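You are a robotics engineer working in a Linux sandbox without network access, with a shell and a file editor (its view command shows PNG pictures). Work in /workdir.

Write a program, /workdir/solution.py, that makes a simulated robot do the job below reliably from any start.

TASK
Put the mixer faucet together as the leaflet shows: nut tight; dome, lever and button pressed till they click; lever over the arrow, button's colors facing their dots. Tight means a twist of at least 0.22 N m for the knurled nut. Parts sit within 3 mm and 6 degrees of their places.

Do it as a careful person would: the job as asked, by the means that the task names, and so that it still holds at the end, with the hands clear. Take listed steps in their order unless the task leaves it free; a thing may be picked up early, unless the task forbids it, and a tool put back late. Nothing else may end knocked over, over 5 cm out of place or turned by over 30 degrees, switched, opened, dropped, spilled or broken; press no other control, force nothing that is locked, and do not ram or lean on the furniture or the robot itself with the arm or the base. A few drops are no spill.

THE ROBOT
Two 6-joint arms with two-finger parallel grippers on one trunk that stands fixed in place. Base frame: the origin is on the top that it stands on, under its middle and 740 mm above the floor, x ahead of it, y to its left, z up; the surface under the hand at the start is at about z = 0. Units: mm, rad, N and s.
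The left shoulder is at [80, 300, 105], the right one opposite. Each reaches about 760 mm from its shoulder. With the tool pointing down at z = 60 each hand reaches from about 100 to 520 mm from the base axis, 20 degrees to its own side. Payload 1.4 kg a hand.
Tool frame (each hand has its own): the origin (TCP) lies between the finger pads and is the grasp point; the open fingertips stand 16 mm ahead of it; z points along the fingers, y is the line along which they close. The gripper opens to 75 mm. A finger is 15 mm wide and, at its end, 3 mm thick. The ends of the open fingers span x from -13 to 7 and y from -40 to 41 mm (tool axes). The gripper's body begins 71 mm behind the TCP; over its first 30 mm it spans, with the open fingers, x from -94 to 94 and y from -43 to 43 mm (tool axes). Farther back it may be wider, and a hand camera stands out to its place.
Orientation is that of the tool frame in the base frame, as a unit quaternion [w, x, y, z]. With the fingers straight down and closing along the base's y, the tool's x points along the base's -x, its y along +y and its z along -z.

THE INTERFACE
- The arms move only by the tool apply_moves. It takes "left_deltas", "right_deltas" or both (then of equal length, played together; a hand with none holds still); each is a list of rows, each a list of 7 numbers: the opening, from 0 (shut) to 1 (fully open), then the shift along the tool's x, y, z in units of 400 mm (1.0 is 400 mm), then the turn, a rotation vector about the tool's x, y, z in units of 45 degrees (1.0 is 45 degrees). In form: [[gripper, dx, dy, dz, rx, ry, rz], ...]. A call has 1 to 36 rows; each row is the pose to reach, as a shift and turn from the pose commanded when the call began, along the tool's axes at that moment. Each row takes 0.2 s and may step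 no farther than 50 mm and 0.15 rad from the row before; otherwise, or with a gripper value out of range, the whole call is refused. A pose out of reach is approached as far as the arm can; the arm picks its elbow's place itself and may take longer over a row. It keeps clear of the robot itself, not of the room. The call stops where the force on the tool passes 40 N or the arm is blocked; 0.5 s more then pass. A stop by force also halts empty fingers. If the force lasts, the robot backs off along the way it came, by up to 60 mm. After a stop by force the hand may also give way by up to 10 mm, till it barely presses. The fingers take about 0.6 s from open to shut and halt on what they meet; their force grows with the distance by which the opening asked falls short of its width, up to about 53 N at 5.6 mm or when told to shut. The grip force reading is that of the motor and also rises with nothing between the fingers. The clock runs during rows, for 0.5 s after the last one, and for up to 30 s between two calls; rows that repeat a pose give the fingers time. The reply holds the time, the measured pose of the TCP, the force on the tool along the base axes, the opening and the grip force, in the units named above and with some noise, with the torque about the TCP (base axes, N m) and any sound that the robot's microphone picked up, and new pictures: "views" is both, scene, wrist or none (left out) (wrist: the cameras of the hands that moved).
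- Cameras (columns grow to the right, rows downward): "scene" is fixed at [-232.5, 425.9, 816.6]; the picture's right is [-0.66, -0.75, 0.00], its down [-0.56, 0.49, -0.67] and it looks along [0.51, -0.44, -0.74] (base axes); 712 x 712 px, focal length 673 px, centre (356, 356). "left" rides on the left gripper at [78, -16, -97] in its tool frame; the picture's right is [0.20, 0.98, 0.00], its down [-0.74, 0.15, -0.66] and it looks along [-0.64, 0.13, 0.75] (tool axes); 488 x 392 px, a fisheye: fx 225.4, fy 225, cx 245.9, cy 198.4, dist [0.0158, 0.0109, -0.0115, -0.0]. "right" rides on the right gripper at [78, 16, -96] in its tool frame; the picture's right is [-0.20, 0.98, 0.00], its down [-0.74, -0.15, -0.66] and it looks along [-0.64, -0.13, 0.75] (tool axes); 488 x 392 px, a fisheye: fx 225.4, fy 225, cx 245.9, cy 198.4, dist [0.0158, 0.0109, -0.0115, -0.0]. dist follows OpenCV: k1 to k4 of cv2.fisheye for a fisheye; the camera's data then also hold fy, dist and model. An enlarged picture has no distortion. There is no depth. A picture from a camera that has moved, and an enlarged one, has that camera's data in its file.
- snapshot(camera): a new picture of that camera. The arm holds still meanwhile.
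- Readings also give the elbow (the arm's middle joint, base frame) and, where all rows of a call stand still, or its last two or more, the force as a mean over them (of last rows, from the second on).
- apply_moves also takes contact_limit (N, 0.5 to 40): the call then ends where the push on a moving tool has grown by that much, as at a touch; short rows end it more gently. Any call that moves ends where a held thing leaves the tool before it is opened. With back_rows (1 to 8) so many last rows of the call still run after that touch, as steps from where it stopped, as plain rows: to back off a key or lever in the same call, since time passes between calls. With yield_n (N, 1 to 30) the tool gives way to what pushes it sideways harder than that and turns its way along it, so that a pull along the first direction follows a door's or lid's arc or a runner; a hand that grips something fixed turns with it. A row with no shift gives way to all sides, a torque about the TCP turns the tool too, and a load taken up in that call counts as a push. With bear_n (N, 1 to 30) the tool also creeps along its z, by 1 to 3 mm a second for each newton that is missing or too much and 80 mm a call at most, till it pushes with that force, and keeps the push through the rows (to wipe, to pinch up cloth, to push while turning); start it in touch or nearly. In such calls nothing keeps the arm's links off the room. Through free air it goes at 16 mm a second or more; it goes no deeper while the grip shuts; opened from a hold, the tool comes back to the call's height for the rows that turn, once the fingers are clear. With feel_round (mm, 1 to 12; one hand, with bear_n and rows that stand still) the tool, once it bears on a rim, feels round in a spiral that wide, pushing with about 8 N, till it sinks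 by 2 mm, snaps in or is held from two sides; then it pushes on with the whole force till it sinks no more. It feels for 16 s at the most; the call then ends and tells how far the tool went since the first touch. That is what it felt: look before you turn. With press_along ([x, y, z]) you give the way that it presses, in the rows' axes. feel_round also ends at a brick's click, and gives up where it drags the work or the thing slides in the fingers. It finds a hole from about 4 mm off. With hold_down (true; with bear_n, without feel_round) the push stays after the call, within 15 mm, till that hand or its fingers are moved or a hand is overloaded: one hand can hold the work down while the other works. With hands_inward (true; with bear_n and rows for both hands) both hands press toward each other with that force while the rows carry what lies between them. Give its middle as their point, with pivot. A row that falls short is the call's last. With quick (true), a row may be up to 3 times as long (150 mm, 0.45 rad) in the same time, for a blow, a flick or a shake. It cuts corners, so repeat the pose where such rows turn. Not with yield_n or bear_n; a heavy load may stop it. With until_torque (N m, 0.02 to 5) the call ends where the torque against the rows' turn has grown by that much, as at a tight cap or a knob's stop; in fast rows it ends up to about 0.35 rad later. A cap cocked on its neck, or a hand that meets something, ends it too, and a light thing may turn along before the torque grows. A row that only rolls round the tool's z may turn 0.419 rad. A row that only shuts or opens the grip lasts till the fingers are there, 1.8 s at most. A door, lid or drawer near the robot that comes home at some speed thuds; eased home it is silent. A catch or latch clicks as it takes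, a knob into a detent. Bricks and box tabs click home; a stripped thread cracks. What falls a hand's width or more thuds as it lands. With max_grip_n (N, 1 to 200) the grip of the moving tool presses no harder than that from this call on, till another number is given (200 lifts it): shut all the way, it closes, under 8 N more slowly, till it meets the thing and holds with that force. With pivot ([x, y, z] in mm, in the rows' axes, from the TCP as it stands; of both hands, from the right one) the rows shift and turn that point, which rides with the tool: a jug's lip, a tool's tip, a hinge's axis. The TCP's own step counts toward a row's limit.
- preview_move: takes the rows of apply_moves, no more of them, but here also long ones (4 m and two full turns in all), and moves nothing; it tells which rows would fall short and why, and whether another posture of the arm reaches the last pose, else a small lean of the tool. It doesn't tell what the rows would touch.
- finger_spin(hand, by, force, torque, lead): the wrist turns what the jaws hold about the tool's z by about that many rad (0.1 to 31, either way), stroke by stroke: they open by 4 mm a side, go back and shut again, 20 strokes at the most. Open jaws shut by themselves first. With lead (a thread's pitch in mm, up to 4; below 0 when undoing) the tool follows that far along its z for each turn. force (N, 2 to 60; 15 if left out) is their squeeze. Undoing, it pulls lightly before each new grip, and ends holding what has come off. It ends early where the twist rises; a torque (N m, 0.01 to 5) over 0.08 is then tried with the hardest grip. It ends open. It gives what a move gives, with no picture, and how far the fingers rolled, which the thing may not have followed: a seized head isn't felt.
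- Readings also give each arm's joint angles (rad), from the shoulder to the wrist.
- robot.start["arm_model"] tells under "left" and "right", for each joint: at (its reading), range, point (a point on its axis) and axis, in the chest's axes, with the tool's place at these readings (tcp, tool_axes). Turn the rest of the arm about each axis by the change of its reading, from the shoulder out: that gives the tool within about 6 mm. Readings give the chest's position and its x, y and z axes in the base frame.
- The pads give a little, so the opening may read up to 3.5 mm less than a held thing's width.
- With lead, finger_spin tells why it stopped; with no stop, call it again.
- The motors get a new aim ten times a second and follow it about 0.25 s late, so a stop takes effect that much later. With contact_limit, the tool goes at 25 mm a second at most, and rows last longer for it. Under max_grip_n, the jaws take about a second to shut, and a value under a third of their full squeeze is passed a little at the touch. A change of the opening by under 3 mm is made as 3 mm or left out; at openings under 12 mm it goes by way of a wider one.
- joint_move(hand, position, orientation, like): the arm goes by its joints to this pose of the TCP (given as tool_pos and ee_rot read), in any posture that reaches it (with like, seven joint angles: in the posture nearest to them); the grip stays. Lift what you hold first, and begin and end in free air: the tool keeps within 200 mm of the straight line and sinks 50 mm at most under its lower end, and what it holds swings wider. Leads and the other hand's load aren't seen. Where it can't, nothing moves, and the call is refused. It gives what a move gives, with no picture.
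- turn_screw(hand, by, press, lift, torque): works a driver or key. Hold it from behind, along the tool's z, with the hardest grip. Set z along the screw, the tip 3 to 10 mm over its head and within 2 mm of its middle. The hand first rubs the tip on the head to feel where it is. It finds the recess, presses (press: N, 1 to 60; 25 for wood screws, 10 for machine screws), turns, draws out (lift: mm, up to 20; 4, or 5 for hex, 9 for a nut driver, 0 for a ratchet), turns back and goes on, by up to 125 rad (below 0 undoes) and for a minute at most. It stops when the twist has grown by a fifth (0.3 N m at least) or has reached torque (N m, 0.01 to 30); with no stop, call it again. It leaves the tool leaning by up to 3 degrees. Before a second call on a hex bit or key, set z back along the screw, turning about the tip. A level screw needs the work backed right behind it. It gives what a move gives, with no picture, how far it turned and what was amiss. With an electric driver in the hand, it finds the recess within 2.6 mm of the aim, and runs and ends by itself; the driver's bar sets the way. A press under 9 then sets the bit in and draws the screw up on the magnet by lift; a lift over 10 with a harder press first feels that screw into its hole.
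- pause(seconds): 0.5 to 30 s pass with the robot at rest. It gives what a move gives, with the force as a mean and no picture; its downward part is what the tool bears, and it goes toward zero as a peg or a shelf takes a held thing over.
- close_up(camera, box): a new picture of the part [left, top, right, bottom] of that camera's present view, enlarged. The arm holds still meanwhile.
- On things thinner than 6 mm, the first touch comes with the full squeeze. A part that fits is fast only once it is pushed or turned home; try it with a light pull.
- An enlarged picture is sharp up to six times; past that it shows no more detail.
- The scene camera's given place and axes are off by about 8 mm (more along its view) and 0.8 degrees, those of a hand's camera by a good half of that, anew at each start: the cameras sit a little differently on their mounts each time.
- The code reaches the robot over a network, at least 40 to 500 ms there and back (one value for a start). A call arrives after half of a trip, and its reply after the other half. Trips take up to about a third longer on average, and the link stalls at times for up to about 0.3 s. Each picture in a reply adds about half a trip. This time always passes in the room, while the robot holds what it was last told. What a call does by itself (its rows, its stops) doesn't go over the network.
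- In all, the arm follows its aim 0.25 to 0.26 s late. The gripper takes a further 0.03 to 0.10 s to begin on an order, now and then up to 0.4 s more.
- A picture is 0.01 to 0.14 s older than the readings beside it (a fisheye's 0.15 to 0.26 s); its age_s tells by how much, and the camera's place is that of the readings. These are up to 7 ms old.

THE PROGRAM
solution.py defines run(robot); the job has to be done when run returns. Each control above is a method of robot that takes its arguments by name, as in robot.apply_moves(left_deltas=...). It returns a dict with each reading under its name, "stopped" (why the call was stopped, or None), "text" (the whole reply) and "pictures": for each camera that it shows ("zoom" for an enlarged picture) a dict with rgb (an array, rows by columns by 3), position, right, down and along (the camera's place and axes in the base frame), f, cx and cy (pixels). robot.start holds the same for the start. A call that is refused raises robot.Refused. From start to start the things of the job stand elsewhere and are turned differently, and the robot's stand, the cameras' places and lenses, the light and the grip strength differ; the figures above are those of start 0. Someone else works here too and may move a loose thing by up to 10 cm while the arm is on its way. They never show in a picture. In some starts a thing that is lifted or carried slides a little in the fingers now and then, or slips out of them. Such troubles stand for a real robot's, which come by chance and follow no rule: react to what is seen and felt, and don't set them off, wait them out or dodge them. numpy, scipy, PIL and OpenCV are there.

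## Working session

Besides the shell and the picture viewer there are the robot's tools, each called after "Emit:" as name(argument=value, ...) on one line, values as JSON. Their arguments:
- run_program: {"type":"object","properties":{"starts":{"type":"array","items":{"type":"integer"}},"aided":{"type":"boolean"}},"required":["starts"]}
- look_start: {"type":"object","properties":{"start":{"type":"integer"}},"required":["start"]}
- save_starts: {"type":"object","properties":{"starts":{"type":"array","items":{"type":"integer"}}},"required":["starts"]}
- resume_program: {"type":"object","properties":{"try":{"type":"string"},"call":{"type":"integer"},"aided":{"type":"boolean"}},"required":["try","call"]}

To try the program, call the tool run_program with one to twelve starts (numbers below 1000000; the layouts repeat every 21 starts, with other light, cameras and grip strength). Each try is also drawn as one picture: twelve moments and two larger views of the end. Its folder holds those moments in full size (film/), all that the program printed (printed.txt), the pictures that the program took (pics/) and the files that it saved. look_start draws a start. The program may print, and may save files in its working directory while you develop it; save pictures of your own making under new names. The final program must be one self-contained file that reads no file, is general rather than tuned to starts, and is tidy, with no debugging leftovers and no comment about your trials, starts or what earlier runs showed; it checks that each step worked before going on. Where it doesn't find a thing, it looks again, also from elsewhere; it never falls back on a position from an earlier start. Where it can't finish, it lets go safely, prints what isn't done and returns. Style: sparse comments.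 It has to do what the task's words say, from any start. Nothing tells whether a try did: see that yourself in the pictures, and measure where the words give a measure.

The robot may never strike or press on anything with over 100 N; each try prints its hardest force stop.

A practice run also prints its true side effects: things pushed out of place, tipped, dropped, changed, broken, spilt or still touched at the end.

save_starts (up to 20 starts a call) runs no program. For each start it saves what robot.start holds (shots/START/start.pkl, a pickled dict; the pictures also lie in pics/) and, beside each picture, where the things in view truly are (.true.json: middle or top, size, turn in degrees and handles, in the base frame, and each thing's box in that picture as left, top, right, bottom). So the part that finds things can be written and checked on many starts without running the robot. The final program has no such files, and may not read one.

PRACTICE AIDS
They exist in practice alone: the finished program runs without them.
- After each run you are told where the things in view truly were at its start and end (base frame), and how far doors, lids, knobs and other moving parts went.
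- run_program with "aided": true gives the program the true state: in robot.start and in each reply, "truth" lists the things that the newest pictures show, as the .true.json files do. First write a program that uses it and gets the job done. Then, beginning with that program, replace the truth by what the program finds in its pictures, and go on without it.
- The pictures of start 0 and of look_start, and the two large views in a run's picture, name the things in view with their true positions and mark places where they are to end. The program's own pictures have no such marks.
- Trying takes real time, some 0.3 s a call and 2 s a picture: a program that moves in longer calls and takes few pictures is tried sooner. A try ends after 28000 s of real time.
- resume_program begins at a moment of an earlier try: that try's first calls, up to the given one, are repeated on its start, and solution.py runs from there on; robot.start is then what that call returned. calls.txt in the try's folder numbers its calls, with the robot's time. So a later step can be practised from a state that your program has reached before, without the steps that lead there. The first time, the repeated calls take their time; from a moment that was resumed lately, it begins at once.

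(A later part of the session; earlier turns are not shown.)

```bash
cd /workdir; cat src/c_vision.py src/d_arm.py
```

```text
# ---------------------------------------------------------------- pictures

def camera_pose(picture):
    axes = np.c_[picture["right"], picture["down"], picture["along"]]
    return pose(Rotation.from_matrix(axes).as_matrix(), picture["position"])


class View:
    """An undistorted picture with its camera's pose. Fitted poses are in the camera's frame."""

    def __init__(self, picture, camera):
        self.rgb, self.f, self.camera = picture["rgb"], picture["f"], camera
        self.centre = np.array([picture["cx"], picture["cy"]]) - 0.5
        gain = 110 / max(self.rgb.mean(), 30)
        self.smooth = cv2.GaussianBlur(10 * np.sqrt(self.rgb.astype(np.float32) * np.float32(gain) + 8), (0, 0), 1.0)
        self.free = np.ones(self.rgb.shape[:2], np.float32)

    def pixel(self, C):
        return C[..., :2] / np.maximum(C[..., 2:], 1e-3) * self.f + self.centre

    def ray(self, uv):
        return np.r_[(np.asarray(uv) - self.centre) / self.f, 1]

    def on_plane(self, uv, z):
        way = self.camera[:3, :3] @ self.ray(uv)
        return self.camera[:3, 3] + way * (z - self.camera[2, 3]) / min(way[2], -1e-3)

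    def sample(self, image, uv, border=cv2.BORDER_REPLICATE):
        grid = np.clip(uv, -9, 9999).astype(np.float32).reshape(len(uv), -1, 2)
        values = cv2.remap(image, grid, None, cv2.INTER_LINEAR, borderMode=border)
        return values.reshape(uv.shape[:-1] + image.shape[2:])

    def shows(self, uv):
        return self.sample(self.free, uv, cv2.BORDER_CONSTANT) > 0.99

    def find_edges(self, T, P, t, reach):
        """Searches across each model edge: its points, normals, offsets (px) and weights."""
        C = at(T, P)
        uv = self.pixel(C)
        way = unit(self.pixel(C + 0.01 * t @ T[:3, :3].T) - uv)
        normal = np.c_[-way[:, 1], way[:, 0]]
        k = np.arange(-int(reach) - 2, int(reach) + 3)
        spots = uv[:, None] + normal[:, None] * k[:, None]
        profile = sum(self.sample(self.smooth, spots + s * way[:, None]) for s in (-2, 0, 2)) / 3
        g = norm(profile[:, 2:] - profile[:, :-2], axis=-1) / 2
        a, b, c, k = g[:, :-2], g[:, 1:-1], g[:, 2:], k[2:-2]
        peak = (b >= a) & (b > c) & (b > 1.0)
        best = (peak * np.sqrt(b) * np.exp(-(k / reach) ** 2)).argmax(1)
        pick = np.arange(len(P)), best
        offset = k[best] + 0.5 * (a - c)[pick] / np.minimum((a - 2 * b + c)[pick], -1e-6)
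        weight = peak[pick] * self.shows(uv) * np.minimum(b[pick] / 4, 1)
        return C, normal, np.where(weight > 0, offset, 0), weight

    def fit(self, shape, T, reaches=(12, 8, 6, 4, 3, 2, 2), turns=(0.1, 0.1, 0.1), shifts=(10, 10, 10), blind=None):
        """Fits a shape's edges; turns and shifts bound each step along the shape's axes. Gives pose and score."""
        stiffness = np.diag(1 / np.r_[turns, shifts] ** 2)
        for i, reach in enumerate(reaches):
            if i % 3 == 0:
                P, t = visible_edges(shape, inv(T)[:3, 3])
                seen = self.shows(self.pixel(at(T, P))) if len(P) else np.zeros(0, bool)
                if blind is not None and len(P):
                    seen &= ~blind(at(T, P))
                if seen.sum() < max(12, 0.3 * len(P)):
                    return T, 0.0
                P, t = P[seen], t[seen]
                middle = P.mean(0)
            C, normal, offset, weight = self.find_edges(T, P, t, reach)
            g = (np.c_[normal, -(normal * C[:, :2]).sum(1) / C[:, 2]] * self.f / C[:, 2:]) @ T[:3, :3]
            J, x = np.c_[np.cross(P - middle, g), g], np.zeros(6)
            for scale in reach / np.array([1, 2, 3]):
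                w = weight / (1 + ((offset - J @ x) / scale) ** 2) ** 2
                x = np.linalg.solve((J.T * w) @ J + stiffness, (J.T * w) @ offset)
            T = T @ about(middle, twist(x))
        return T, float(np.mean(weight * np.exp(-0.5 * ((offset - J @ x) / 1.2) ** 2)))

    def solve(self, T, P, uv, firmness=0.0):
        """The pose, near T, that puts the points P on the pixels uv; also their misses."""
        x, middle = np.zeros(6), P.mean(0)
        prior = firmness * np.diag(1 / np.repeat([0.07, 15], 3) ** 2) + 1e-9 * np.eye(6)
        for scale in (30, 10, 4, 2, 1, 0.7, 0.5, 0.5):
            C = at(T, P)
            miss = uv - self.pixel(C)
            rows = []
            for axis in np.eye(2):
                g = (np.c_[np.tile(axis, (len(P), 1)), -(C[:, :2] @ axis) / C[:, 2]] * self.f / C[:, 2:]) @ T[:3, :3]
                rows.append(np.c_[np.cross(P - middle, g), g])
            J = np.vstack(rows)
            w = np.tile(1 / (1 + (norm(miss, axis=1) / scale) ** 2), 2) if len(P) > 8 else np.ones(len(J))
            step = np.linalg.solve((J.T * w) @ J + prior, (J.T * w) @ miss.T.ravel() - prior @ x)
            x, T = x + step, T @ about(middle, twist(step))
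        return T, uv - self.pixel(at(T, P))


def spot_block(view):
    """The block's pose from its two dots and its arrow, or None."""
    hue, sat, val = cv2.split(cv2.cvtColor(cv2.GaussianBlur(view.rgb, (0, 0), 0.8), cv2.COLOR_RGB2HSV))
    hues = ((hue < 8) | (hue > 168), (hue > 100) & (hue < 132), (hue > 16) & (hue < 36))
    islands = [[], [], []]
    for colour, found in zip(hues, islands):
        for level in (120, 170):
            _, _, stats, middles = cv2.connectedComponentsWithStats(np.uint8(colour & (sat > level) & (val > 40)))
            for stat, uv in zip(stats[1:], middles[1:]):
                if stat[4] < 12:
                    continue
                p = view.on_plane(uv, SLAB)
                area = stat[4] * norm(np.cross(view.on_plane(uv + [1, 0], SLAB) - p, view.on_plane(uv + [0, 1], SLAB) - p))
                if 100 < area < 600 and stat[4] > 0.3 * stat[2] * stat[3] and norm(p) < 800:
                    found.append((uv, p))
    best, least = None, 0.25
    for marks in itertools.product(*islands):
        red, blue, arrow = (complex(*p[:2]) for _, p in marks)
        scale = (red - blue) / complex(*(MARKS[0] - MARKS[1])[:2])
        miss = abs(arrow - (red + blue) / 2 - scale * (MARKS[2, 0] - MARKS[0, 0])) / 60 + abs(abs(scale) - 1) / 2
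        if miss < least:
            origin = (red + blue) / 2 - scale * MARKS[0, 0]
            best, least = (shift(origin.real, origin.imag, 0) @ turn(0, 0, np.angle(scale)), marks), miss
    if best is None:
        return None
    return view.solve(inv(view.camera) @ best[0], MARKS, np.array([uv for uv, _ in best[1]]), 1.0)[0]


class Granite:
    """A map of the block's speckled top, made from this run's pictures; it gives the block's pose exactly."""
    SCALE = 2.5
    GRID = np.stack(np.meshgrid(np.arange(-80, 80, 1 / SCALE), np.arange(-100, 100, 1 / SCALE), [SLAB],
                                indexing="ij"), -1)[:, :, 0]

    def __init__(self, views, poses):
        self.map, self.known = self.flatten(views[0], poses[0])
        pairs = [self.pairs(v, T, 24) for v, T in zip(views, poses)]
        usable = [(v, T, p) for v, T, p in zip(views, poses, pairs) if len(p[0]) > 25]
        if len(usable) < 4:
            raise Trouble("the block is not seen well enough")
        dots = np.array([self.dot(views[0], poses[0], mark) for mark in MARKS[:2]])

        def warp(P, h):
            Q = np.c_[P[:, :2], np.ones(len(P))] @ (np.eye(3) + np.r_[h, 0].reshape(3, 3) * [[1, 1, 50]] / [[1], [1], [50]]).T
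            return np.c_[Q[:, :2] / Q[:, 2:], P[:, 2]]

        def misses(h):
            return np.concatenate([v.solve(T, warp(P, h), uv)[1].ravel() for v, T, (P, uv) in usable]
                                  + [3 * (warp(dots, h) - MARKS[:2]).ravel()])

        h = least_squares(misses, np.zeros(8), loss="soft_l1", f_scale=0.3, max_nfev=8).x
        flats = [self.flatten(v, v.solve(T, warp(P, h), uv)[0]) for v, T, (P, uv) in usable]
        self.known = np.sum([ok for _, ok in flats], 0) > 0
        self.map = np.ma.median(np.ma.array([f for f, _ in flats], mask=[~ok for _, ok in flats]), 0).filled(0).astype(np.float32)

    def dot(self, view, T, mark):
        colour = view.sample(view.rgb, view.pixel(at(T, self.GRID))).astype(float)
        away = norm(self.GRID - mark, axis=-1)
        tint = colour[..., 0] - colour[..., 2]
        inner, outer = np.median(tint[away < 5]), np.median(tint[(away > 11) & (away < 14)])
        return self.GRID[((tint - outer) / (inner - outer) > 0.5) & (away < 12)].mean(0)

    def flatten(self, view, T):
        uv = view.pixel(at(T, self.GRID))
        way = unit(inv(T)[:3, 3] - self.GRID)
        along = np.clip(-(self.GRID * way)[..., :2].sum(-1) / np.maximum((way[..., :2] ** 2).sum(-1), 1e-6), 0, 95 / way[..., 2])
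        clear = norm((self.GRID + along[..., None] * way)[..., :2], axis=-1) > 24
        ok = clear & view.shows(uv) & (abs(self.GRID[..., :2]) < [63, 83]).all(-1)
        flat = view.sample(view.rgb.astype(np.float32).mean(-1), uv)
        mean = cv2.GaussianBlur(flat, (0, 0), 8)
        return (flat - mean) / (mean + 10), ok

    def pairs(self, view, T, reach, half=13):
        """Map points and the pixels at which the view shows them."""
        flat, ok = self.flatten(view, T)
        usable = cv2.erode(np.uint8(ok & self.known), np.ones((2 * half + 1,) * 2, np.uint8))
        edge, points, moved = half + reach, [], []
        for i, j in itertools.product(*(range(edge, n - edge, 18) for n in flat.shape)):
            if not usable[i, j]:
                continue
            c = cv2.matchTemplate(flat[i - edge:i + edge + 1, j - edge:j + edge + 1],
                                  self.map[i - half:i + half + 1, j - half:j + half + 1], cv2.TM_CCOEFF_NORMED)
            a, b = np.unravel_index(c.argmax(), c.shape)
            if c[a, b] > 0.65 and 0 < min(a, b) and max(a, b) < 2 * reach:
                fine = [0.5 * (u - w) / min(u - 2 * v + w, -1e-6) for u, v, w in (c[a - 1:a + 2, b], c[a, b - 1:b + 2])]
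                points.append(self.GRID[i, j])
                moved.append(self.GRID[i, j] + np.r_[np.add([a, b], fine) - reach, 0] / self.SCALE)
        return np.reshape(points, (-1, 3)), view.pixel(at(T, np.reshape(moved, (-1, 3))))

    def track(self, view, T):
        for reach in (28, 6):
            P, uv = self.pairs(view, T, reach)
            if len(P) < 20:
                return None
            T, miss = view.solve(T, P, uv)
        good = P[norm(miss, axis=1) < 0.7]
        return T if len(good) >= 20 and np.linalg.eigvalsh(np.cov(good[:, :2].T))[0] > 40 else None


# ---------------------------------------------------------------- the arms

LOW = np.array([-2.583, -1.536, 0.035, -1.536, 0.035, -2.059])
HIGH = np.array([3.019, 2.059, 3.054, 1.536, 3.107, 2.059])
WRIST_TO_TCP = np.array([44, 0, 166.3])
SAG = rad([0, 0.06, 0.14, 0.2, 0.75, 0.5])


def links(side, q):
    """The frames of the six joints and of the tool; side is 1 for the left arm, -1 for the right."""
    q = np.moveaxis(q, -1, 0)
    steps = (shift(60, 300 * side, 105) @ turn(0, 0, -side * q[0]),
             shift(20, 0, 0) @ turn(0, q[1], 0),
             shift(0, 0, 264) @ turn(0, q[2] - np.pi / 2, 0),
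             shift(245, 0, 60) @ turn(0, q[3] - np.pi / 2, 0),
             shift(0, 0, -74) @ turn(side * (q[4] - np.pi / 2), 0, 0),
             turn(0, 0, side * q[5]),
             np.diag([-1, 1, -1, 1]) @ shift(*WRIST_TO_TCP))
    return np.array(list(itertools.accumulate(steps, np.matmul)))


def joints(side, T):
    """Joint angles for tool poses; nan where the arm is too short."""
    x, y, z = np.moveaxis(at(T, -WRIST_TO_TCP) - [60, 300 * side, 105], -1, 0)
    azimuth = np.arctan2(y, x)
    R = turn(0, 0, -azimuth) @ T
    pitch = np.arctan2(R[..., 0, 2], -R[..., 2, 2])
    yaw = np.arcsin(np.clip(R[..., 1, 2], -1, 1))
    r, z = np.hypot(x, y) - 20 - 74 * np.sin(pitch), z + 74 * np.cos(pitch)
    c = (264 ** 2 + r * r + z * z - 245 ** 2 - 60 ** 2) / (2 * 264 * np.hypot(r, z))
    upper = np.pi / 2 - np.arctan2(z, r) - np.arccos(np.where(abs(c) < 0.995, c, np.nan))
    fore = np.pi / 2 - np.arctan2(z - 264 * np.cos(upper), r - 264 * np.sin(upper)) + np.arctan2(60, 245)
    back = turn(0, -pitch, 0).swapaxes(-1, -2) @ R
    roll = np.arctan2(back[..., 0, 1], -back[..., 0, 0])
    return vector(-azimuth * side, upper, fore - upper, np.pi - pitch - fore, np.pi / 2 + side * yaw, -side * roll)


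def levers(side, frames, point, force):
    """The torque (N m) that a force at a point puts on each joint."""
    axes = np.array([s * F[..., :3, i] for F, i, s in zip(frames, (2, 1, 1, 1, 0, 2), (-side, 1, 1, 1, side, side))])
    return np.moveaxis((np.cross(point - frames[:6, ..., :3, 3], force) * axes).sum(-1), 0, -1) / 1000


def weight(side, q):
    frames = links(side, np.nan_to_num(q))
    masses = ((1, [0, 0, 132], 12), (2, [122, 0, 30], 9), (3, [0, 0, -37], 4), (5, [-5, 0, -60], 10))
    return sum(levers(side, frames, at(frames[i], p), -m * UP) * (np.arange(6) <= i) for i, p, m in masses)


def room(q):
    """How far the joints are from their stops."""
    return np.nan_to_num(np.minimum(q - LOW, HIGH - q).min(-1), nan=-1.0)


class Arm:
    """One arm. Its poses are true ones in the block's frame: the readings, put right by calibration."""

    def __init__(self, robot, name):
        self.robot, self.name, self.side = robot, name, 1 if name == "left" else -1
        self.lens = {k: v for k, v in robot.start["pictures"][name].items() if k != "rgb"}
        self.offsets, self.sag, self.stand = np.zeros(6), SAG, np.eye(4)
        self.read(robot.start)
        self.aim = self.motors.copy()
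        self.given_mount = inv(links(self.side, self.motors)[-1]) @ camera_pose(self.lens)
        self.mount = self.given_mount
        self.opening = self.width

    def read(self, reply):
        self.reply = reply
        angles = np.delete(reply[self.name + "_joint angles"], 2)
        q = joints(self.side, pose(links(self.side, angles)[-1, :3, :3], reply[self.name + "_tool_pos"]))
        self.motors = q if abs(q - angles).max() < 0.02 else angles
        self.width = reply[self.name + "_grip_width"]
        self.force = np.array(reply[self.name + "_ft_force"])

    def frames(self, motors):
        return self.stand @ links(self.side, motors + self.offsets + self.sag * weight(self.side, motors))

    def tool_at(self, motors):
        return self.frames(motors)[-1]

    @property
    def tool(self):
        return self.tool_at(self.motors)

    @property
    def base(self):
        return at(self.stand, [60, 300 * self.side, 0])

    def motors_for(self, T):
        q = joints(self.side, inv(self.stand) @ T) - self.offsets
        return q - self.sag * weight(self.side, q)

    def azimuth(self, point):
        return np.arctan2(point[1] - self.base[1], point[0] - self.base[0])

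    def play(self, aims, free=True, **options):
        """Runs through joint aims. Gives why the robot stopped, or None."""
        aims = np.array(aims)
        for i in range(0, len(aims), 36):
            steps = inv(links(self.side, self.aim)[-1]) @ links(self.side, aims[i:i + 36])[-1]
            rows = np.c_[np.full(len(steps), min(self.opening / 75, 1.0)), steps[:, :3, 3] / 400, rotvec(steps) / (np.pi / 4)]
            self.read(self.robot.apply_moves(**{self.name + "_deltas": rows.tolist()}, **options))
            self.aim = aims[i:i + 36][-1]
            if self.reply["stopped"]:
                self.aim = self.motors.copy()
                return self.reply["stopped"]
        if free:
            self.aim = np.clip(self.aim, self.motors - 0.025, self.motors + 0.025)
        return None

    def swing(self, a, b):
        """Joint aims from a to b, in steps that a row may take."""
        for n in itertools.count(int(abs(b - a).max() / 0.12) + 1):
            aims = np.linspace(a, b, n + 1)
            tools = links(self.side, aims)[-1]
            steps = inv(tools[:-1]) @ tools[1:]
            if norm(steps[:, :3, 3], axis=1).max() < 40 and norm(rotvec(steps), axis=1).max() < 0.13:
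                return list(aims[1:])

    def fisheye(self, C):
        r = np.maximum(np.hypot(C[..., 0], C[..., 1]), 1e-9)
        a = np.arctan2(r, C[..., 2])
        a = a * np.polyval([*self.lens["dist"][::-1], 1], np.minimum(a * a, 2))
        return C[..., :2] * (a / r)[..., None] * [self.lens["f"], self.lens["fy"]] + [self.lens["cx"], self.lens["cy"]]

    def look(self, points, margin=6):
        """An enlarged picture that holds these points."""
        uv = self.fisheye(at(inv(self.tool @ self.mount), points))
        low = np.clip(uv.min(0) - margin, [30, 0], [420, 300])
        high = np.clip(uv.max(0) + margin, low + 30, [458, 340])
        picture = self.robot.close_up(camera=self.name, box=[int(v) for v in (*low, *high)])["pictures"]["zoom"]
        motors = joints(self.side, camera_pose(picture) @ inv(self.given_mount))
        self.motors = motors if np.isfinite(motors).all() else self.motors
        view = View(picture, self.tool @ self.mount)
        view.motors = self.motors
        return view

    def calibrate(self, motors, blocks):
        """Fits joint offsets, sag, camera mount and stand to the block's poses in the camera at these readings."""
        spread = np.r_[[0.015] * 3, [0.04] * 3, [0.007] * 3, [4] * 3, [0.03] * 3, [20] * 3, SAG * 0.4 + 1e-5]
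        stand, base = self.stand, self.base

        def misses(x):
            self.offsets, self.mount = x[:6], self.given_mount @ twist(x[6:12])
            self.stand, self.sag = about(base, twist(x[12:18])) @ stand, SAG + x[18:]
            D = blocks @ self.tool_at(motors) @ self.mount
            return np.r_[D[:, :3, 3].ravel(), 250 * rotvec(D).ravel(), 0.5 * x / spread]

        x = least_squares(misses, np.zeros(len(spread)), x_scale=spread, loss="soft_l1").x
        return np.sqrt(np.mean(misses(x)[:3 * len(motors)] ** 2))
```

```bash
cd /workdir; cat dev/exp5.py dev/exp6.py dev/geo.py dev/g5.py dev/ds.py mont.py dev/build.py
```

```text
from sol import *
import pickle, time
np.set_printoptions(precision=2,suppress=True,linewidth=170)
def level(T): return shift(T[0,3],T[1,3],0)@turn(0,0,heading(T))
def go(arm,T,hold=2):
    q=arm.motors_for(T) if T.ndim==2 else T; assert room(q)>0,q
    s=arm.play(arm.swing(arm.aim,q)+[q]*hold)
    if s: print('STOP',s)
def park(arm): go(arm,arm.stand@shift(280,420*arm.side,230)@leaning(0.5*arm.side,rad(25)))
def calib(robot,arms):
    p=robot.start['pictures']['scene']; v=View(p,camera_pose(p)); B=level(v.camera@spot_block(v)); S=[]
    for arm in arms: arm.stand=inv(B); park(arm)
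    for arm in arms:
        u=np.random.default_rng(0).uniform([-170,-80,165,-1.9,-.6,-.5],[30,240,280,1.9,.8,.5],(8000,6)).T
        T=shift(u[0],arm.side*u[1],u[2])@leaning(arm.azimuth([0,0])+u[3],u[4])@turn(u[5],0,0)
        q=arm.motors_for(T); cam=T@arm.mount; uv=arm.fisheye(at(inv(cam),MARKS)); e=cam[:,:3,3]
        C=q[(room(q)>.08)&((uv>[90,35])&(uv<[400,150])).all((1,2))&(e[:,2]>.6*norm(e,axis=1))&(e[:,0]<-20)&(e[:,2]>180)]
        ch=[int(np.argmin(norm(C-C.mean(0),axis=1)))]
        while len(ch)<11: ch.append(int(np.argmax(np.min([norm((C-C[i])*[2,2,2,2,1.5,1],axis=1) for i in ch],0))))
        for i in ch[:1]+sorted(ch[1:],key=lambda i:C[i][5]):
            go(arm,C[i]); v=arm.look(SLAB_CORNERS,20); T=spot_block(v)
            if T is not None: S.append((arm,v,v.fit(BLOCK,T)[0]))
        park(arm)
    G=Granite([s[1] for s in S],[s[2] for s in S]); S=[(a,v,G.track(v,T)) for a,v,T in S]
    for arm in arms:
        own=[(v.motors,inv(T)) for a,v,T in S if a is arm and T is not None]
        print(len(own),arm.calibrate(np.array([m for m,_ in own]),inv(np.array([T for _,T in own]))),arm.base,np.degrees(arm.offsets))
    return G
def pack(v): return dict(rgb=v.rgb,f=v.f,cx=v.centre[0]+.5,cy=v.centre[1]+.5,camera=v.camera,motors=getattr(v,'motors',None))
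def run(robot):
    L,R=arms=[Arm(robot,'left'),Arm(robot,'right')]
    G=calib(robot,arms); pickle.dump(([(a.offsets,a.sag,a.stand,a.mount,a.given_mount) for a in arms],G.__dict__),open('cal.pkl','wb')); out=[]
    go(L,shift(-90,130,250)@leaning(-1.57,rad(55)))
    for o,psi in ((75,0),(75,1.57),(75,2.3),(0,1.57),(40,1.57),(40,.3)):
        R.opening=o; go(R,shift(-70,-70,190)@leaning(psi,0),4); w=L.look(at(R.tool,[[0,0,25],[0,0,-150],[100,0,-90],[-100,0,-90],[0,80,-90],[0,-80,-90]])); d=pack(w); d['width']=R.width; d['tool']=R.tool; out.append(d)
    park(L); R.opening=0; log=[]
    for th in (25,10):
        T=shift(-40,-60,33+15)@leaning(.8,rad(th)); go(R,shift(0,0,110)@T); go(R,shift(0,0,20)@T)
        for dz in (6,3,0,-3,-6,-10,-14,-18,-24,-30,-20,-10,0,10):
            q=R.motors_for(shift(0,0,dz)@T); s=R.play(list(np.linspace(R.aim,q,3)[1:])+[q,q],free=False)
            tq=np.array(R.reply['right_wrist_torque']); print(th,dz,s,R.tool[:3,3]-T[:3,3],R.force,tq,np.degrees(R.motors-q)); log.append((q,R.motors,R.force,tq))
            if s or R.force[2]>30: break
        go(R,shift(0,0,110)@R.tool)
    pickle.dump(dict(out=out,log=log),open('log.pkl','wb'))
from sol import *
import pickle, time
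np.set_printoptions(precision=2,suppress=True,linewidth=170)
def level(T): return shift(T[0,3],T[1,3],0)@turn(0,0,heading(T))
def go(arm,T,hold=2):
    q=arm.motors_for(T) if T.ndim==2 else T; assert room(q)>0,q
    s=arm.play(arm.swing(arm.aim,q)+[q]*hold)
    if s: print('STOP',s)
def park(arm): go(arm,arm.stand@shift(280,420*arm.side,230)@leaning(0.5*arm.side,rad(25)))
def calib(robot,arms):
    p=robot.start['pictures']['scene']; v=View(p,camera_pose(p)); B=level(v.camera@spot_block(v)); S=[]
    for arm in arms: arm.stand=inv(B); park(arm)
    for arm in arms:
        u=np.random.default_rng(0).uniform([-170,-80,165,-1.9,-.6,-.5],[30,240,280,1.9,.8,.5],(8000,6)).T
        T=shift(u[0],arm.side*u[1],u[2])@leaning(arm.azimuth([0,0])+u[3],u[4])@turn(u[5],0,0)
        q=arm.motors_for(T); cam=T@arm.mount; uv=arm.fisheye(at(inv(cam),MARKS)); e=cam[:,:3,3]
        C=q[(room(q)>.08)&((uv>[90,35])&(uv<[400,150])).all((1,2))&(e[:,2]>.6*norm(e,axis=1))&(e[:,0]<-20)&(e[:,2]>180)]
        ch=[int(np.argmin(norm(C-C.mean(0),axis=1)))]
        while len(ch)<11: ch.append(int(np.argmax(np.min([norm((C-C[i])*[2,2,2,2,1.5,1],axis=1) for i in ch],0))))
        for i in ch[:1]+sorted(ch[1:],key=lambda i:C[i][5]):
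            go(arm,C[i]); v=arm.look(SLAB_CORNERS,20); T=spot_block(v)
            if T is not None: S.append((arm,v,v.fit(BLOCK,T)[0]))
        park(arm)
    G=Granite([s[1] for s in S],[s[2] for s in S]); S=[(a,v,G.track(v,T)) for a,v,T in S]
    for arm in arms:
        own=[(v.motors,inv(T)) for a,v,T in S if a is arm and T is not None]
        print(len(own),arm.calibrate(np.array([m for m,_ in own]),inv(np.array([T for _,T in own]))),arm.base,np.degrees(arm.offsets))
    return G
def pack(v): return dict(rgb=v.rgb,f=v.f,cx=v.centre[0]+.5,cy=v.centre[1]+.5,camera=v.camera,motors=getattr(v,'motors',None))
def run(robot):
    robot.start['pictures']=pickle.load(open('/workdir/shots/0/start.pkl','rb'))['pictures']; st=robot.start
    robot.start=pickle.load(open('/workdir/shots/0/start.pkl','rb')); L,R=arms=[Arm(robot,'left'),Arm(robot,'right')]; out=[]
    for a,c in zip(arms,pickle.load(open('/workdir/runs/008_start0/cal.pkl','rb'))[0]): a.offsets,a.sag,a.stand,a.mount,a.given_mount=c; a.read(st); a.aim=a.motors.copy()
    go(L,shift(-90,130,250)@leaning(-1.57,rad(55)))
    for o,psi in ((75,0),(75,1.57),(75,2.3),(0,1.57),(40,1.57),(40,.3)):
        R.opening=o; go(R,shift(-70,-70,190)@leaning(.85,.15)@turn(0,0,.85-psi),4); w=L.look(at(R.tool,[[0,0,25],[0,0,-150],[100,0,-90],[-100,0,-90],[0,80,-90],[0,-80,-90]])); d=pack(w); d['width']=R.width; d['tool']=R.tool; out.append(d)
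    park(L); R.opening=0; log=[]
    for th in (25,10):
        T=shift(-40,-60,33+15)@leaning(.8,rad(th)); go(R,shift(0,0,110)@T); go(R,shift(0,0,20)@T)
        for dz in (6,3,0,-3,-6,-10,-14,-18,-24,-30,-20,-10,0,10):
            q=R.motors_for(shift(0,0,dz)@T); s=R.play(list(np.linspace(R.aim,q,3)[1:])+[q,q],free=False)
            tq=np.array(R.reply['right_wrist_torque']); print(th,dz,s,R.tool[:3,3]-T[:3,3],R.force,tq,np.degrees(R.motors-q)); log.append((q,R.motors,R.force,tq))
            if s or R.force[2]>30: break
        go(R,shift(0,0,110)@R.tool)
    pickle.dump(dict(out=out,log=log),open('log.pkl','wb'))
from cal5 import *
from scipy.spatial import cKDTree
CAL=pickle.load(open('/workdir/dev/cal6.pkl','rb'))
def cam(st,side,q):
    x,comp,M=CAL[st,side]
    return about([60,300*side,0],twist(x[12:18]))@links(side,q+x[:6]+(comp+x[18:24])*grav(side,q))[1]@M@twist(x[6:12])
DS={s:load(s) for s in (4,9)}
def views(st,name,k=0):
    D=DS[st]; O=[o for o in D['out'] if o[0]==name and o[1]!='scene'][5*k:5*k+5]
    t=[t for t in D['truth'] if t['name']==name][k]
    return [mk(o[2],cam(st,1 if o[1]=='left' else -1,o[2]['motors'])) for o in O],t
def overlay(v,shape,T,z=2):
    im=cv2.resize(v.rgb,None,fx=z,fy=z,interpolation=cv2.INTER_CUBIC)
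    P,t=visible_edges(shape,inv(T)[:3,3])
    for u in v.pixel(at(T,P)):
        if abs(u).max()<3000: cv2.circle(im,tuple(np.round((u+.5)*z-.5).astype(int).tolist()),2,(0,255,0),-1)
    return im
def bundle(make,x0,groups,reaches=(25,16,10,6,4,3,2,2),free=None,prior=0.5,turns=(.005,.005,.2)):
    """groups: list of [views, W]; returns x, per view T"""
    x=np.array(x0,float); n=len(x); V=[(v,gi) for gi,g in enumerate(groups) for v in g[0]]; dv=np.zeros((len(V),6))
    N=n+6*len(groups)+6*len(V)
    for it,reach in enumerate(reaches):
        sh=make(x); alt=[make(x+np.eye(n)[k]*1e-3) for k in range(n)]; Js=[];rs=[];ws=[]
        for i,(v,gi) in enumerate(V):
            W=groups[gi][1]; T=inv(v.camera)@W@twist(dv[i]); eye=inv(T)[:3,3]
            P,t=join(p.edges(eye) for p in sh); vis=~hidden(sh,P,eye)
            C,nm,off,w=v.find_edges(T,P,t,reach); u=v.pixel(C); J=np.zeros((len(P),N))
            for k in range(n):
                P2=join(p.edges(eye) for p in alt[k])[0]
                if P2.shape!=P.shape: P2=P2[cKDTree(P2).query(P)[1]]
                J[:,k]=np.where(norm(P2-P,axis=1)<.05,((v.pixel(at(T,P2))-u)*nm).sum(1)/1e-3,0)
            g=(np.c_[nm,-(nm*C[:,:2]).sum(1)/C[:,2]]*v.f/C[:,2:])@T[:3,:3]; K=np.c_[np.cross(P,g),g]
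            J[:,n+6*gi:n+6*gi+6]=K; J[:,n+6*len(groups)+6*i:][:,:6]=K
            Js.append(J);rs.append(off);ws.append(w*vis*.1)
        J,r,w=np.vstack(Js),np.concatenate(rs),np.concatenate(ws); d=np.zeros(N)
        pr=np.r_[np.ones(n)/(.001 if reach>6 else .5)**2,np.tile(1/np.r_[turns,20,20,20]**2,len(groups)),np.tile(1/np.r_[[.003]*3,[.7]*3]**2,len(V))]
        cur=np.r_[np.zeros(N-dv.size),dv.ravel()]
        for sc in (reach,reach/2,reach/3):
            Wt=w/(1+((r-J@d)/sc)**2)**2; d=np.linalg.solve((J.T*Wt)@J+np.diag(pr),(J.T*Wt)@r-pr*cur)
        x+=d[:n]; dv+=d[N-dv.size:].reshape(-1,6)
        for gi,g in enumerate(groups): g[1]=g[1]@twist(d[n+6*gi:n+6*gi+6])
    print('x',x,'med',np.median(abs(r-J@d)[w>0]))
    for g in groups: print('  pose',g[1][:3,3],np.degrees(rotvec(g[1])))
    return x,[(v,inv(v.camera)@groups[gi][1]@twist(dv[i])) for i,(v,gi) in enumerate(V)]
def grp(st,name,k=0,yaw=0):
    V,t=views(st,name,k); print(t); return [V,shift(*t['centre'][:2],t['foot_top_z'][0])@turn(0,0,rad(t['yaw']+yaw))]
def show(make,x,VT,out='../pics/m.png',cols=3,size=650):
    mont([overlay(v,make(x),T) for v,T in VT],out,cols,size)
from geo import *
I=[]
for st,name,i,tr in ((4,'swivel spout',4,0),(4,'swivel spout',0,0),(9,'swivel spout',0,0),(9,'faucet lever',4,1),(9,'faucet lever',2,1),(4,'glide ring',0,0)):
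    v=views(st,name)[0][i]; t=[t for t in DS[st]['truth'] if t['name']=='parts tray'][tr]; W=shift(*t['centre'][:2],0)@turn(0,0,rad(t['yaw']+90))
    sh=[Box([-85,-135,0],[-82,135,12]),Box([82,-135,0],[85,135,12]),Box([-85,-135,0],[85,-132,12]),Box([-85,132,0],[85,135,12])]
    if tr==0: sh+=[Box([-42+s*10-3,y-30,4],[-42+s*10+3,y+30,13]) for y in (0,88) for s in (-1,1)]+[Box([34,78,4],[50,94,74])]
    else: sh+=[Box([-52,-94,4],[-32,-86,23])]
    I.append(overlay(v,sh,inv(v.camera)@W))
mont(I,'../pics/m.png',3,650)
from sol import *
import pickle,sys
sys.path.insert(0,'/workdir')
from mont import mont
np.set_printoptions(precision=2,suppress=True,linewidth=170)
def load(s): return pickle.load(open(f'/workdir/runs/006_start{s}/log.pkl','rb'))
def mk(d,cam=None):
    v=View(d,d['camera'] if cam is None else cam); v.motors=d.get('motors'); return v
import sys
from PIL import Image
def mont(files,out,cols=3,size=None):
    ims=[Image.open(f).convert('RGB') if isinstance(f,str) else Image.fromarray(f) for f in files]
    if size: ims=[i.resize((size,int(i.height*size/i.width)),Image.LANCZOS) for i in ims]
    w=max(i.width for i in ims); h=max(i.height for i in ims)
    M=Image.new('RGB',(w*min(cols,len(ims)),h*((len(ims)+cols-1)//cols)))
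    for k,i in enumerate(ims): M.paste(i,((k%cols)*w,(k//cols)*h))
    M.save(out)
if __name__=='__main__':
    mont(sys.argv[4:],sys.argv[1],int(sys.argv[2]),int(sys.argv[3]) or None)
import glob
open('/workdir/dev/sol.py','w').write(''.join(open(f).read() for f in sorted(glob.glob('/workdir/src/[a-z]_*.py'))).rstrip()+'\n')
```

```bash
cd /workdir/dev; cat cal5.py | head -60; cat lay.py; python3 lay.py 2>&1 | head -120; cat ../shots/0/pics/000_scene.true.json | head -c 3500
```

```text
from ds import *
def frames(s,q):
    P=[];A=[]; rm=lambda v:turn(*v)[:3,:3]
    R=rm([0,0,-s*q[0]]); p=np.array([60,300*s,105.]); P.append(p); A.append([0,0,-s]); p=p+R@[20,0,0]; P.append(p); A.append(R[:,1])
    R=R@rm([0,q[1],0]); p=p+R@[0,0,264]; P.append(p); A.append(R[:,1])
    R=R@rm([0,q[2]-np.pi/2,0]); p=p+R@[245,0,60]; P.append(p); A.append(R[:,1])
    R=R@rm([0,q[3]-np.pi/2,0]); p=p+R@[0,0,-74]; P.append(p); A.append(s*R[:,0])
    R=R@rm([s*(q[4]-np.pi/2),0,0]); P.append(p); A.append(s*R[:,2])
    return np.array(P),np.array(A)
def grav(s,q):
    P,A=frames(s,q); T=links(s,q)[1]
    ms=[(1,(P[1]+P[2])/2,1.2),(2,(P[2]+P[3])/2,0.9),(3,(P[3]+P[4])/2,0.4),(4,at(T,[-44,0,-140]),0.4),(5,at(T,[-35,0,-85]),0.6)]
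    return np.array([sum(np.cross(c-P[j],[0,0,-9.81*m])@A[j] for k,c,m in ms if k>=j)/1000 for j in range(6)])
def get(st,side):
    D=pickle.load(open(f'/workdir/runs/007_start{st}/log.pkl','rb')); S=[d for d in D['S'] if d['side']==side]
    for d in S: d['g']=grav(side,d['q']); d['Tc']=D['B']@inv(d['T'])
    return S
if __name__=='__main__':
  for st in (0,4,9):
    for side in (1,-1):
      S=get(st,side); qm=np.mean([d['q'] for d in S],0)
      for mode in ('','b','bg','bp','bs','bsq','bsqp'):
        def res(x):
            R=[]
            for d in S:
                q=d['q']+x[:6]
                if 'g' in mode: q=q+x[12:18]*d['g']
                if 'p' in mode: q=q+x[18:24]*np.sign(d['qc']-d['q'])
                if 's' in mode: q=q+x[24:30]*(d['q']-qm)
                if 'q' in mode: q=q+x[36:42]*(d['q']-qm)**2
                T=links(side,q)[1]@d['M']@twist(x[6:12])
                if 'b' in mode: T=about([60,300*side,0],twist(x[30:36]))@T
                E=inv(T)@d['Tc']
                R.append(np.r_[E[:3,3],np.degrees(rotvec(E))*4])
            return np.r_[np.ravel(R),x/sp]
        sp=np.r_[[.05]*6,[.01]*3,[5]*3,[.02]*6,[.01]*6,[.03]*6,[.01,.01,.001],[5]*3,[.03]*6]
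        r=least_squares(res,np.zeros(42),x_scale=sp); x=r.x; R=r.fun[:-42].reshape(-1,6)
        print(st,side,mode,'rms',R[:,:3].std(0),R[:,3:].std(0)/4,'off',np.degrees(x[:6]),'mnt',np.degrees(x[6:9]),x[9:12],'base',np.degrees(x[30:33]),x[33:36])
        if len(mode)>1: print('       comp',np.degrees(x[12:18]),'play',np.degrees(x[18:24]),'gain',x[24:30]*100,'quad',x[36:]*100)
import json,glob,numpy as np
np.set_printoptions(precision=0,suppress=True,linewidth=200)
for s in range(20):
    T={}
    for f in glob.glob(f'../shots/{s}/pics/*.true.json'):
        d=json.load(open(f)); d=d if isinstance(d,list) else d.get('things',d)
        for t in d: T[(t['name'],tuple(t['centre']))]=t
    T=list(T.values()); b=[t for t in T if t['name']=='faucet block']
    if not b: print(s,'no block'); continue
    b=np.array(b[0]['centre']); o=f'{s} B{b[:2]} '
    for t in sorted(T,key=lambda t:t['name']):
        c=np.array(t['centre'])-b
        if t['name']=='leaflet':
            a=np.radians(t['yaw']); u=np.array([np.cos(a),np.sin(a)]); v=np.array([-u[1],u[0]]); o+=f"LEAF{c[:2]-96*v+210*u}{c[:2]-96*v-210*u} "
        elif t['name']!='faucet block': o+=f"{t['name'][:2]}{c[:2]}"+(f"y{t['yaw']:.0f}t{t['tilt']} " if t['name'][:2] in('sw','fa') else ' ')
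    print(o)
0 B[315. -13.] do[  52. -385.] fa[ -62. -401.]y70t11 fo[-38. 231.] gl[-40. 407.] gl[-46. 320.] ho[ -16. -332.] kn[  55. -297.] LEAF[ 199. -233.][126. 180.] pa[ -4. 317.] pa[  13. -296.] sw[ 39. 329.]y176t0 va[  37. -223.] 
1 B[ 315. -113.] do[  47. -373.] fa[ -72. -337.]y55t2 fo[-39. 207.] gl[-42. 383.] gl[-40. 295.] ho[ -68. -409.] kn[  60. -269.] LEAF[ 180. -300.][143. 119.] pa[  2. 296.] pa[   5. -285.] sw[ 44. 313.]y-179t0 va[  17. -189.] 
2 B[ 315. -163.] do[  39. -360.] fa[ -57. -284.]y-23t8 fo[-21. 240.] gl[-27. 416.] gl[-158.  469.] ho[-124. -287.] kn[  42. -272.] pa[ 18. 330.] pa[   0. -271.] sw[ 70. 313.]y-81t30 va[  24. -160.] 
3 B[ 315. -113.] do[  58. -376.] fa[ -37. -338.]y0t0 fo[-68. 473.] gl[-54. 350.] gl[-61. 262.] ho[ -89. -334.] kn[  24. -281.] LEAF[ 153. -160.][145. 260.] pa[-19. 259.] pa[   5. -285.] sw[ 59. 345.]y155t32 va[   6. -182.] 
4 B[315.  87.] do[  53. -373.] fa[ -80. -224.]y-125t17 fo[-138.  309.] gl[-21. 348.] gl[-23. 260.] ho[-204. -267.] kn[  48. -285.] LEAF[ 131. -147.][131. 273.] pa[ 19. 259.] pa[   6. -288.] sw[ 61. 273.]y178t0 va[  18. -203.] 
5 B[315. -13.] do[  61. -387.] fa[ -42. -358.]y-70t10 gl[-21. 393.] gl[-22. 305.] ho[-142. -214.] kn[  42. -264.] LEAF[ 187. -300.][107. 112.] pa[ 20. 305.] pa[   5. -285.] sw[ 62. 320.]y180t0 va[ -13. -176.] 
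6 B[ 315. -113.] do[  64. -375.] fa[ -69. -368.]y76t2 fo[-194.  204.] gl[-22. 396.] gl[-22. 308.] ho[-120. -270.] kn[  59. -287.] LEAF[ 144. -143.][152. 277.] pa[ 20. 309.] pa[  17. -289.] sw[126. 402.]y123t80 va[   1. -209.] 
7 B[ 315. -113.] do[  27. -357.] fa[ -92. -301.]y59t11 fo[-145.  197.] gl[-37. 373.] gl[-37. 285.] ho[ -78. -376.] kn[  31. -270.] pa[  5. 285.] pa[ -11. -268.] sw[ 82. 357.]y-40t29 va[   6. -186.] 
8 B[315.  87.] do[  71. -405.] fa[ -29. -358.]y2t0 fo[-167.  392.] gl[-18. 396.] gl[-24. 309.] ho[ -60. -247.] kn[  54. -303.] LEAF[ 131. -252.][153. 168.] pa[  12. -304.] pa[ 18. 306.] pa[115. 323.] sw[ 61. 318.]y176t0 va[  23. -238.] 
9 B[ 315. -113.] do[  47. -373.] fa[ -37. -338.]y0t0 fo[-90. 469.] gl[-37. 373.] gl[-37. 285.] ho[-117. -261.] kn[  47. -285.] pa[  5. 285.] pa[   5. -285.] sw[ 49. 197.]y1t32 va[  22. -209.] 
10 B[ 315. -113.] do[   7. -359.] fa[ -86. -337.]y23t7 fo[-178.  312.] gl[-37. 373.] gl[-37. 285.] ho[ -19. -187.] kn[   4. -264.] LEAF[ 139. -271.][161. 149.] pa[  5. 285.] pa[  10. -285.] sw[ 26. 165.]y65t32 va[  57. -200.] 
11 B[ 315. -163.] do[  54. -424.] fa[-139. -394.]y7t14 fo[-124.  401.] gl[-33. 348.] gl[-32. 260.] ho[ -88. -268.] kn[  59. -336.] LEAF[134. -93.][171. 326.] pa[  17. -333.] pa[ 10. 261.] sw[ 52. 277.]y-179t0 va[  22. -252.] 
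12 B[ 315. -113.] do[  80. -405.] fa[ -52. -405.]y-33t17 fo[-154.  210.] gl[-18. 363.] gl[-21. 275.] ho[ -55. -321.] kn[  62. -319.] LEAF[ 153. -212.][167. 208.] pa[ 21. 274.] pa[  21. -328.] sw[ 63. 287.]y178t0 va[  24. -251.] 
13 B[ 315. -113.] do[  36. -371.] fa[ -63. -268.]y-106t12 fo[-202.  189.] gl[-18. 365.] gl[-23. 277.] ho[ -77. -342.] kn[  36. -283.] LEAF[ 174. -201.][145. 218.] pa[ 19. 275.] pa[  -6. -283.] sw[ 62. 288.]y177t0 va[  -5. -200.] 
14 B[315.  87.] do[  55. -402.] fa[-193. -178.]y-140t14 fo[-109.  307.] gl[-56. 382.] gl[-30. 298.] ho[-173. -265.] kn[  55. -298.] LEAF[ 177. -184.][148. 235.] pa[ 10. 311.] pa[  13. -295.] sw[ 65. 335.]y-171t31 va[  -1. -248.] 
15 B[ 315. -113.] do[  81. -407.] fa[ -15. -383.]y8t0 fo[-127.  353.] gl[-17. 349.] gl[-24. 261.] ho[-117. -234.] kn[  61. -319.] LEAF[ 157. -215.][165. 205.] pa[ 18. 258.] pa[  19. -325.] sw[ 61. 270.]y175t0 va[  11. -229.] 
16 B[265. -63.] do[  33. -356.] fa[ -99. -355.]y63t2 fo[-106.  210.] gl[-43. 376.] gl[-38. 288.] ho[ -24. -252.] kn[  41. -282.] LEAF[ 111. -113.][169. 303.] pa[  4. 290.] pa[  -1. -278.] sw[ 46. 315.]y-178t0 va[  36. -200.] 
17 B[ 315. -113.] do[  58. -386.] fa[ -57. -373.]y-155t10 fo[-184.  337.] gl[-20. 359.] gl[-23. 271.] ho[-101. -239.] kn[  61. -298.] LEAF[ 156. -259.][142. 161.] pa[  19. -297.] pa[ 19. 270.] sw[ 67. 216.]y8t27 va[  16. -196.] 
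18 B[ 315. -113.] do[  47. -373.] fa[-103. -307.]y96t8 fo[-131.  242.] gl[-34. 325.] gl[-29. 237.] ho[ -64. -429.] kn[  47. -285.] LEAF[ 121. -126.][179. 290.] pa[   5. -285.] pa[ 12. 240.] sw[ 54. 258.]y-177t0 va[  13. -170.] 
19 B[ 315. -113.] do[  56. -350.] fa[ -25. -339.]y24t0 fo[-168.  184.] gl[-34. 383.] gl[-31. 295.] ho[ -88. -232.] kn[  63. -262.] LEAF[132. -91.][118. 329.] pa[  21. -259.] pa[ 11. 296.] sw[ 52. 313.]y-178t0 va[  21. -182.] 
{"time_s": 0.0, "things": [{"name": "foot ring", "centre": [277.0, 218.0, 10.0], "size": [56.0, 56.0, 11.0], "yaw": -98.0, "tilt": 0, "foot_top_z": [4.0, 15.0], "box": [231, 439, 252, 471]}, {"name": "glide ring", "centre": [275.0, 394.0, 15.0], "size": [50.0, 50.0, 4.0], "yaw": -94.0, "tilt": 0, "foot_top_z": [13.0, 17.0], "box": [97, 512, 139, 550]}, {"name": "glide ring", "centre": [269.0, 307.0, 15.0], "size": [50.0, 50.0, 4.0], "yaw": -94.0, "tilt": 0, "foot_top_z": [13.0, 17.0], "box": [159, 478, 198, 513]}, {"name": "swivel spout", "centre": [354.0, 316.0, 57.0], "size": [51.0, 170.0, 106.0], "yaw": 176.0, "tilt": 0, "foot_top_z": [4.0, 110.0], "box": [62, 429, 176, 469]}, {"name": "valve cartridge", "centre": [352.0, -236.0, 42.0], "size": [35.0, 39.0, 76.0], "yaw": -66.0, "tilt": 0, "foot_top_z": [4.0, 80.0], "box": [408, 255, 432, 296]}, {"name": "knurled nut", "centre": [370.0, -310.0, 18.0], "size": [52.0, 52.0, 27.0], "yaw": -92.0, "tilt": 0, "foot_top_z": [4.0, 31.0], "box": [426, 249, 457, 277]}, {"name": "dome cover", "centre": [367.0, -398.0, 13.0], "size": [52.0, 52.0, 18.0], "yaw": -92.0, "tilt": 0, "foot_top_z": [4.0, 22.0], "box": [460, 234, 489, 257]}, {"name": "faucet lever", "centre": [253.0, -414.0, 11.0], "size": [34.0, 109.0, 30.0], "yaw": 70.0, "tilt": 11, "foot_top_z": [-15.0, 36.0], "box": [509,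 253, 550, 293]}, {"name": "hot and cold button", "centre": [299.0, -345.0, 11.0], "size": [15.0, 15.0, 13.0], "yaw": -63.0, "tilt": 0, "foot_top_z": [4.0, 17.0], "box": [478, 270, 488, 281]}, {"name": "parts tray", "centre": [311.0, 304.0, 37.0], "size": [270.0, 170.0, 74.0], "yaw": -94.0, "tilt": 0, "foot_top_z": [0.0, 74.0], "box": [49, 392, 280, 580]}, {"name": "parts tray", "centre": [328.0, -309.0, 11.0], "size": [270.0, 170.0, 23.0], "yaw": -92.0, "tilt": 0, "foot_top_z": [0.0, 23.0], "box": [371, 224, 542, 340]}, {"name": "faucet block", "centre": [315.0, -13.0, 61.0], "size": [170.0, 130.0, 121.0], "yaw": -90.0, "tilt": 0, "foot_top_z": [0.0, 121.0], "box": [270, 302, 403, 415]}, {"name": "leaflet", "centre": [572.0, -23.0, 133.0], "size": [420.0, 193.0, 265.0], "yaw": -80.0, "tilt": 0, "foot_top_z": [0.0, 265.0], "box": [93, 89, 364, 357]}]}
```

View /workdir/start0/pics/000_scene.png

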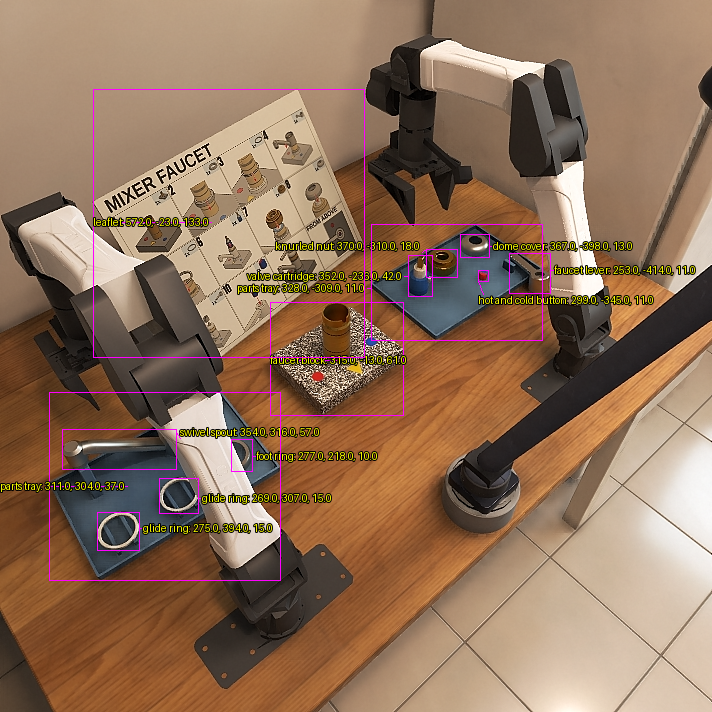

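```bash
cd /workdir/dev; sed -i 's/links(s,q)\[1\]/links(s,q)[-1]/; s/links(side,q)\[1\]/links(side,q)[-1]/' cal5.py; sed -i 's/grav(side,q))\[1\]@M/grav(side,q))[-1]@M/' geo.py; python3 build.py; python3 g5.py
```

```text
(no output)
```

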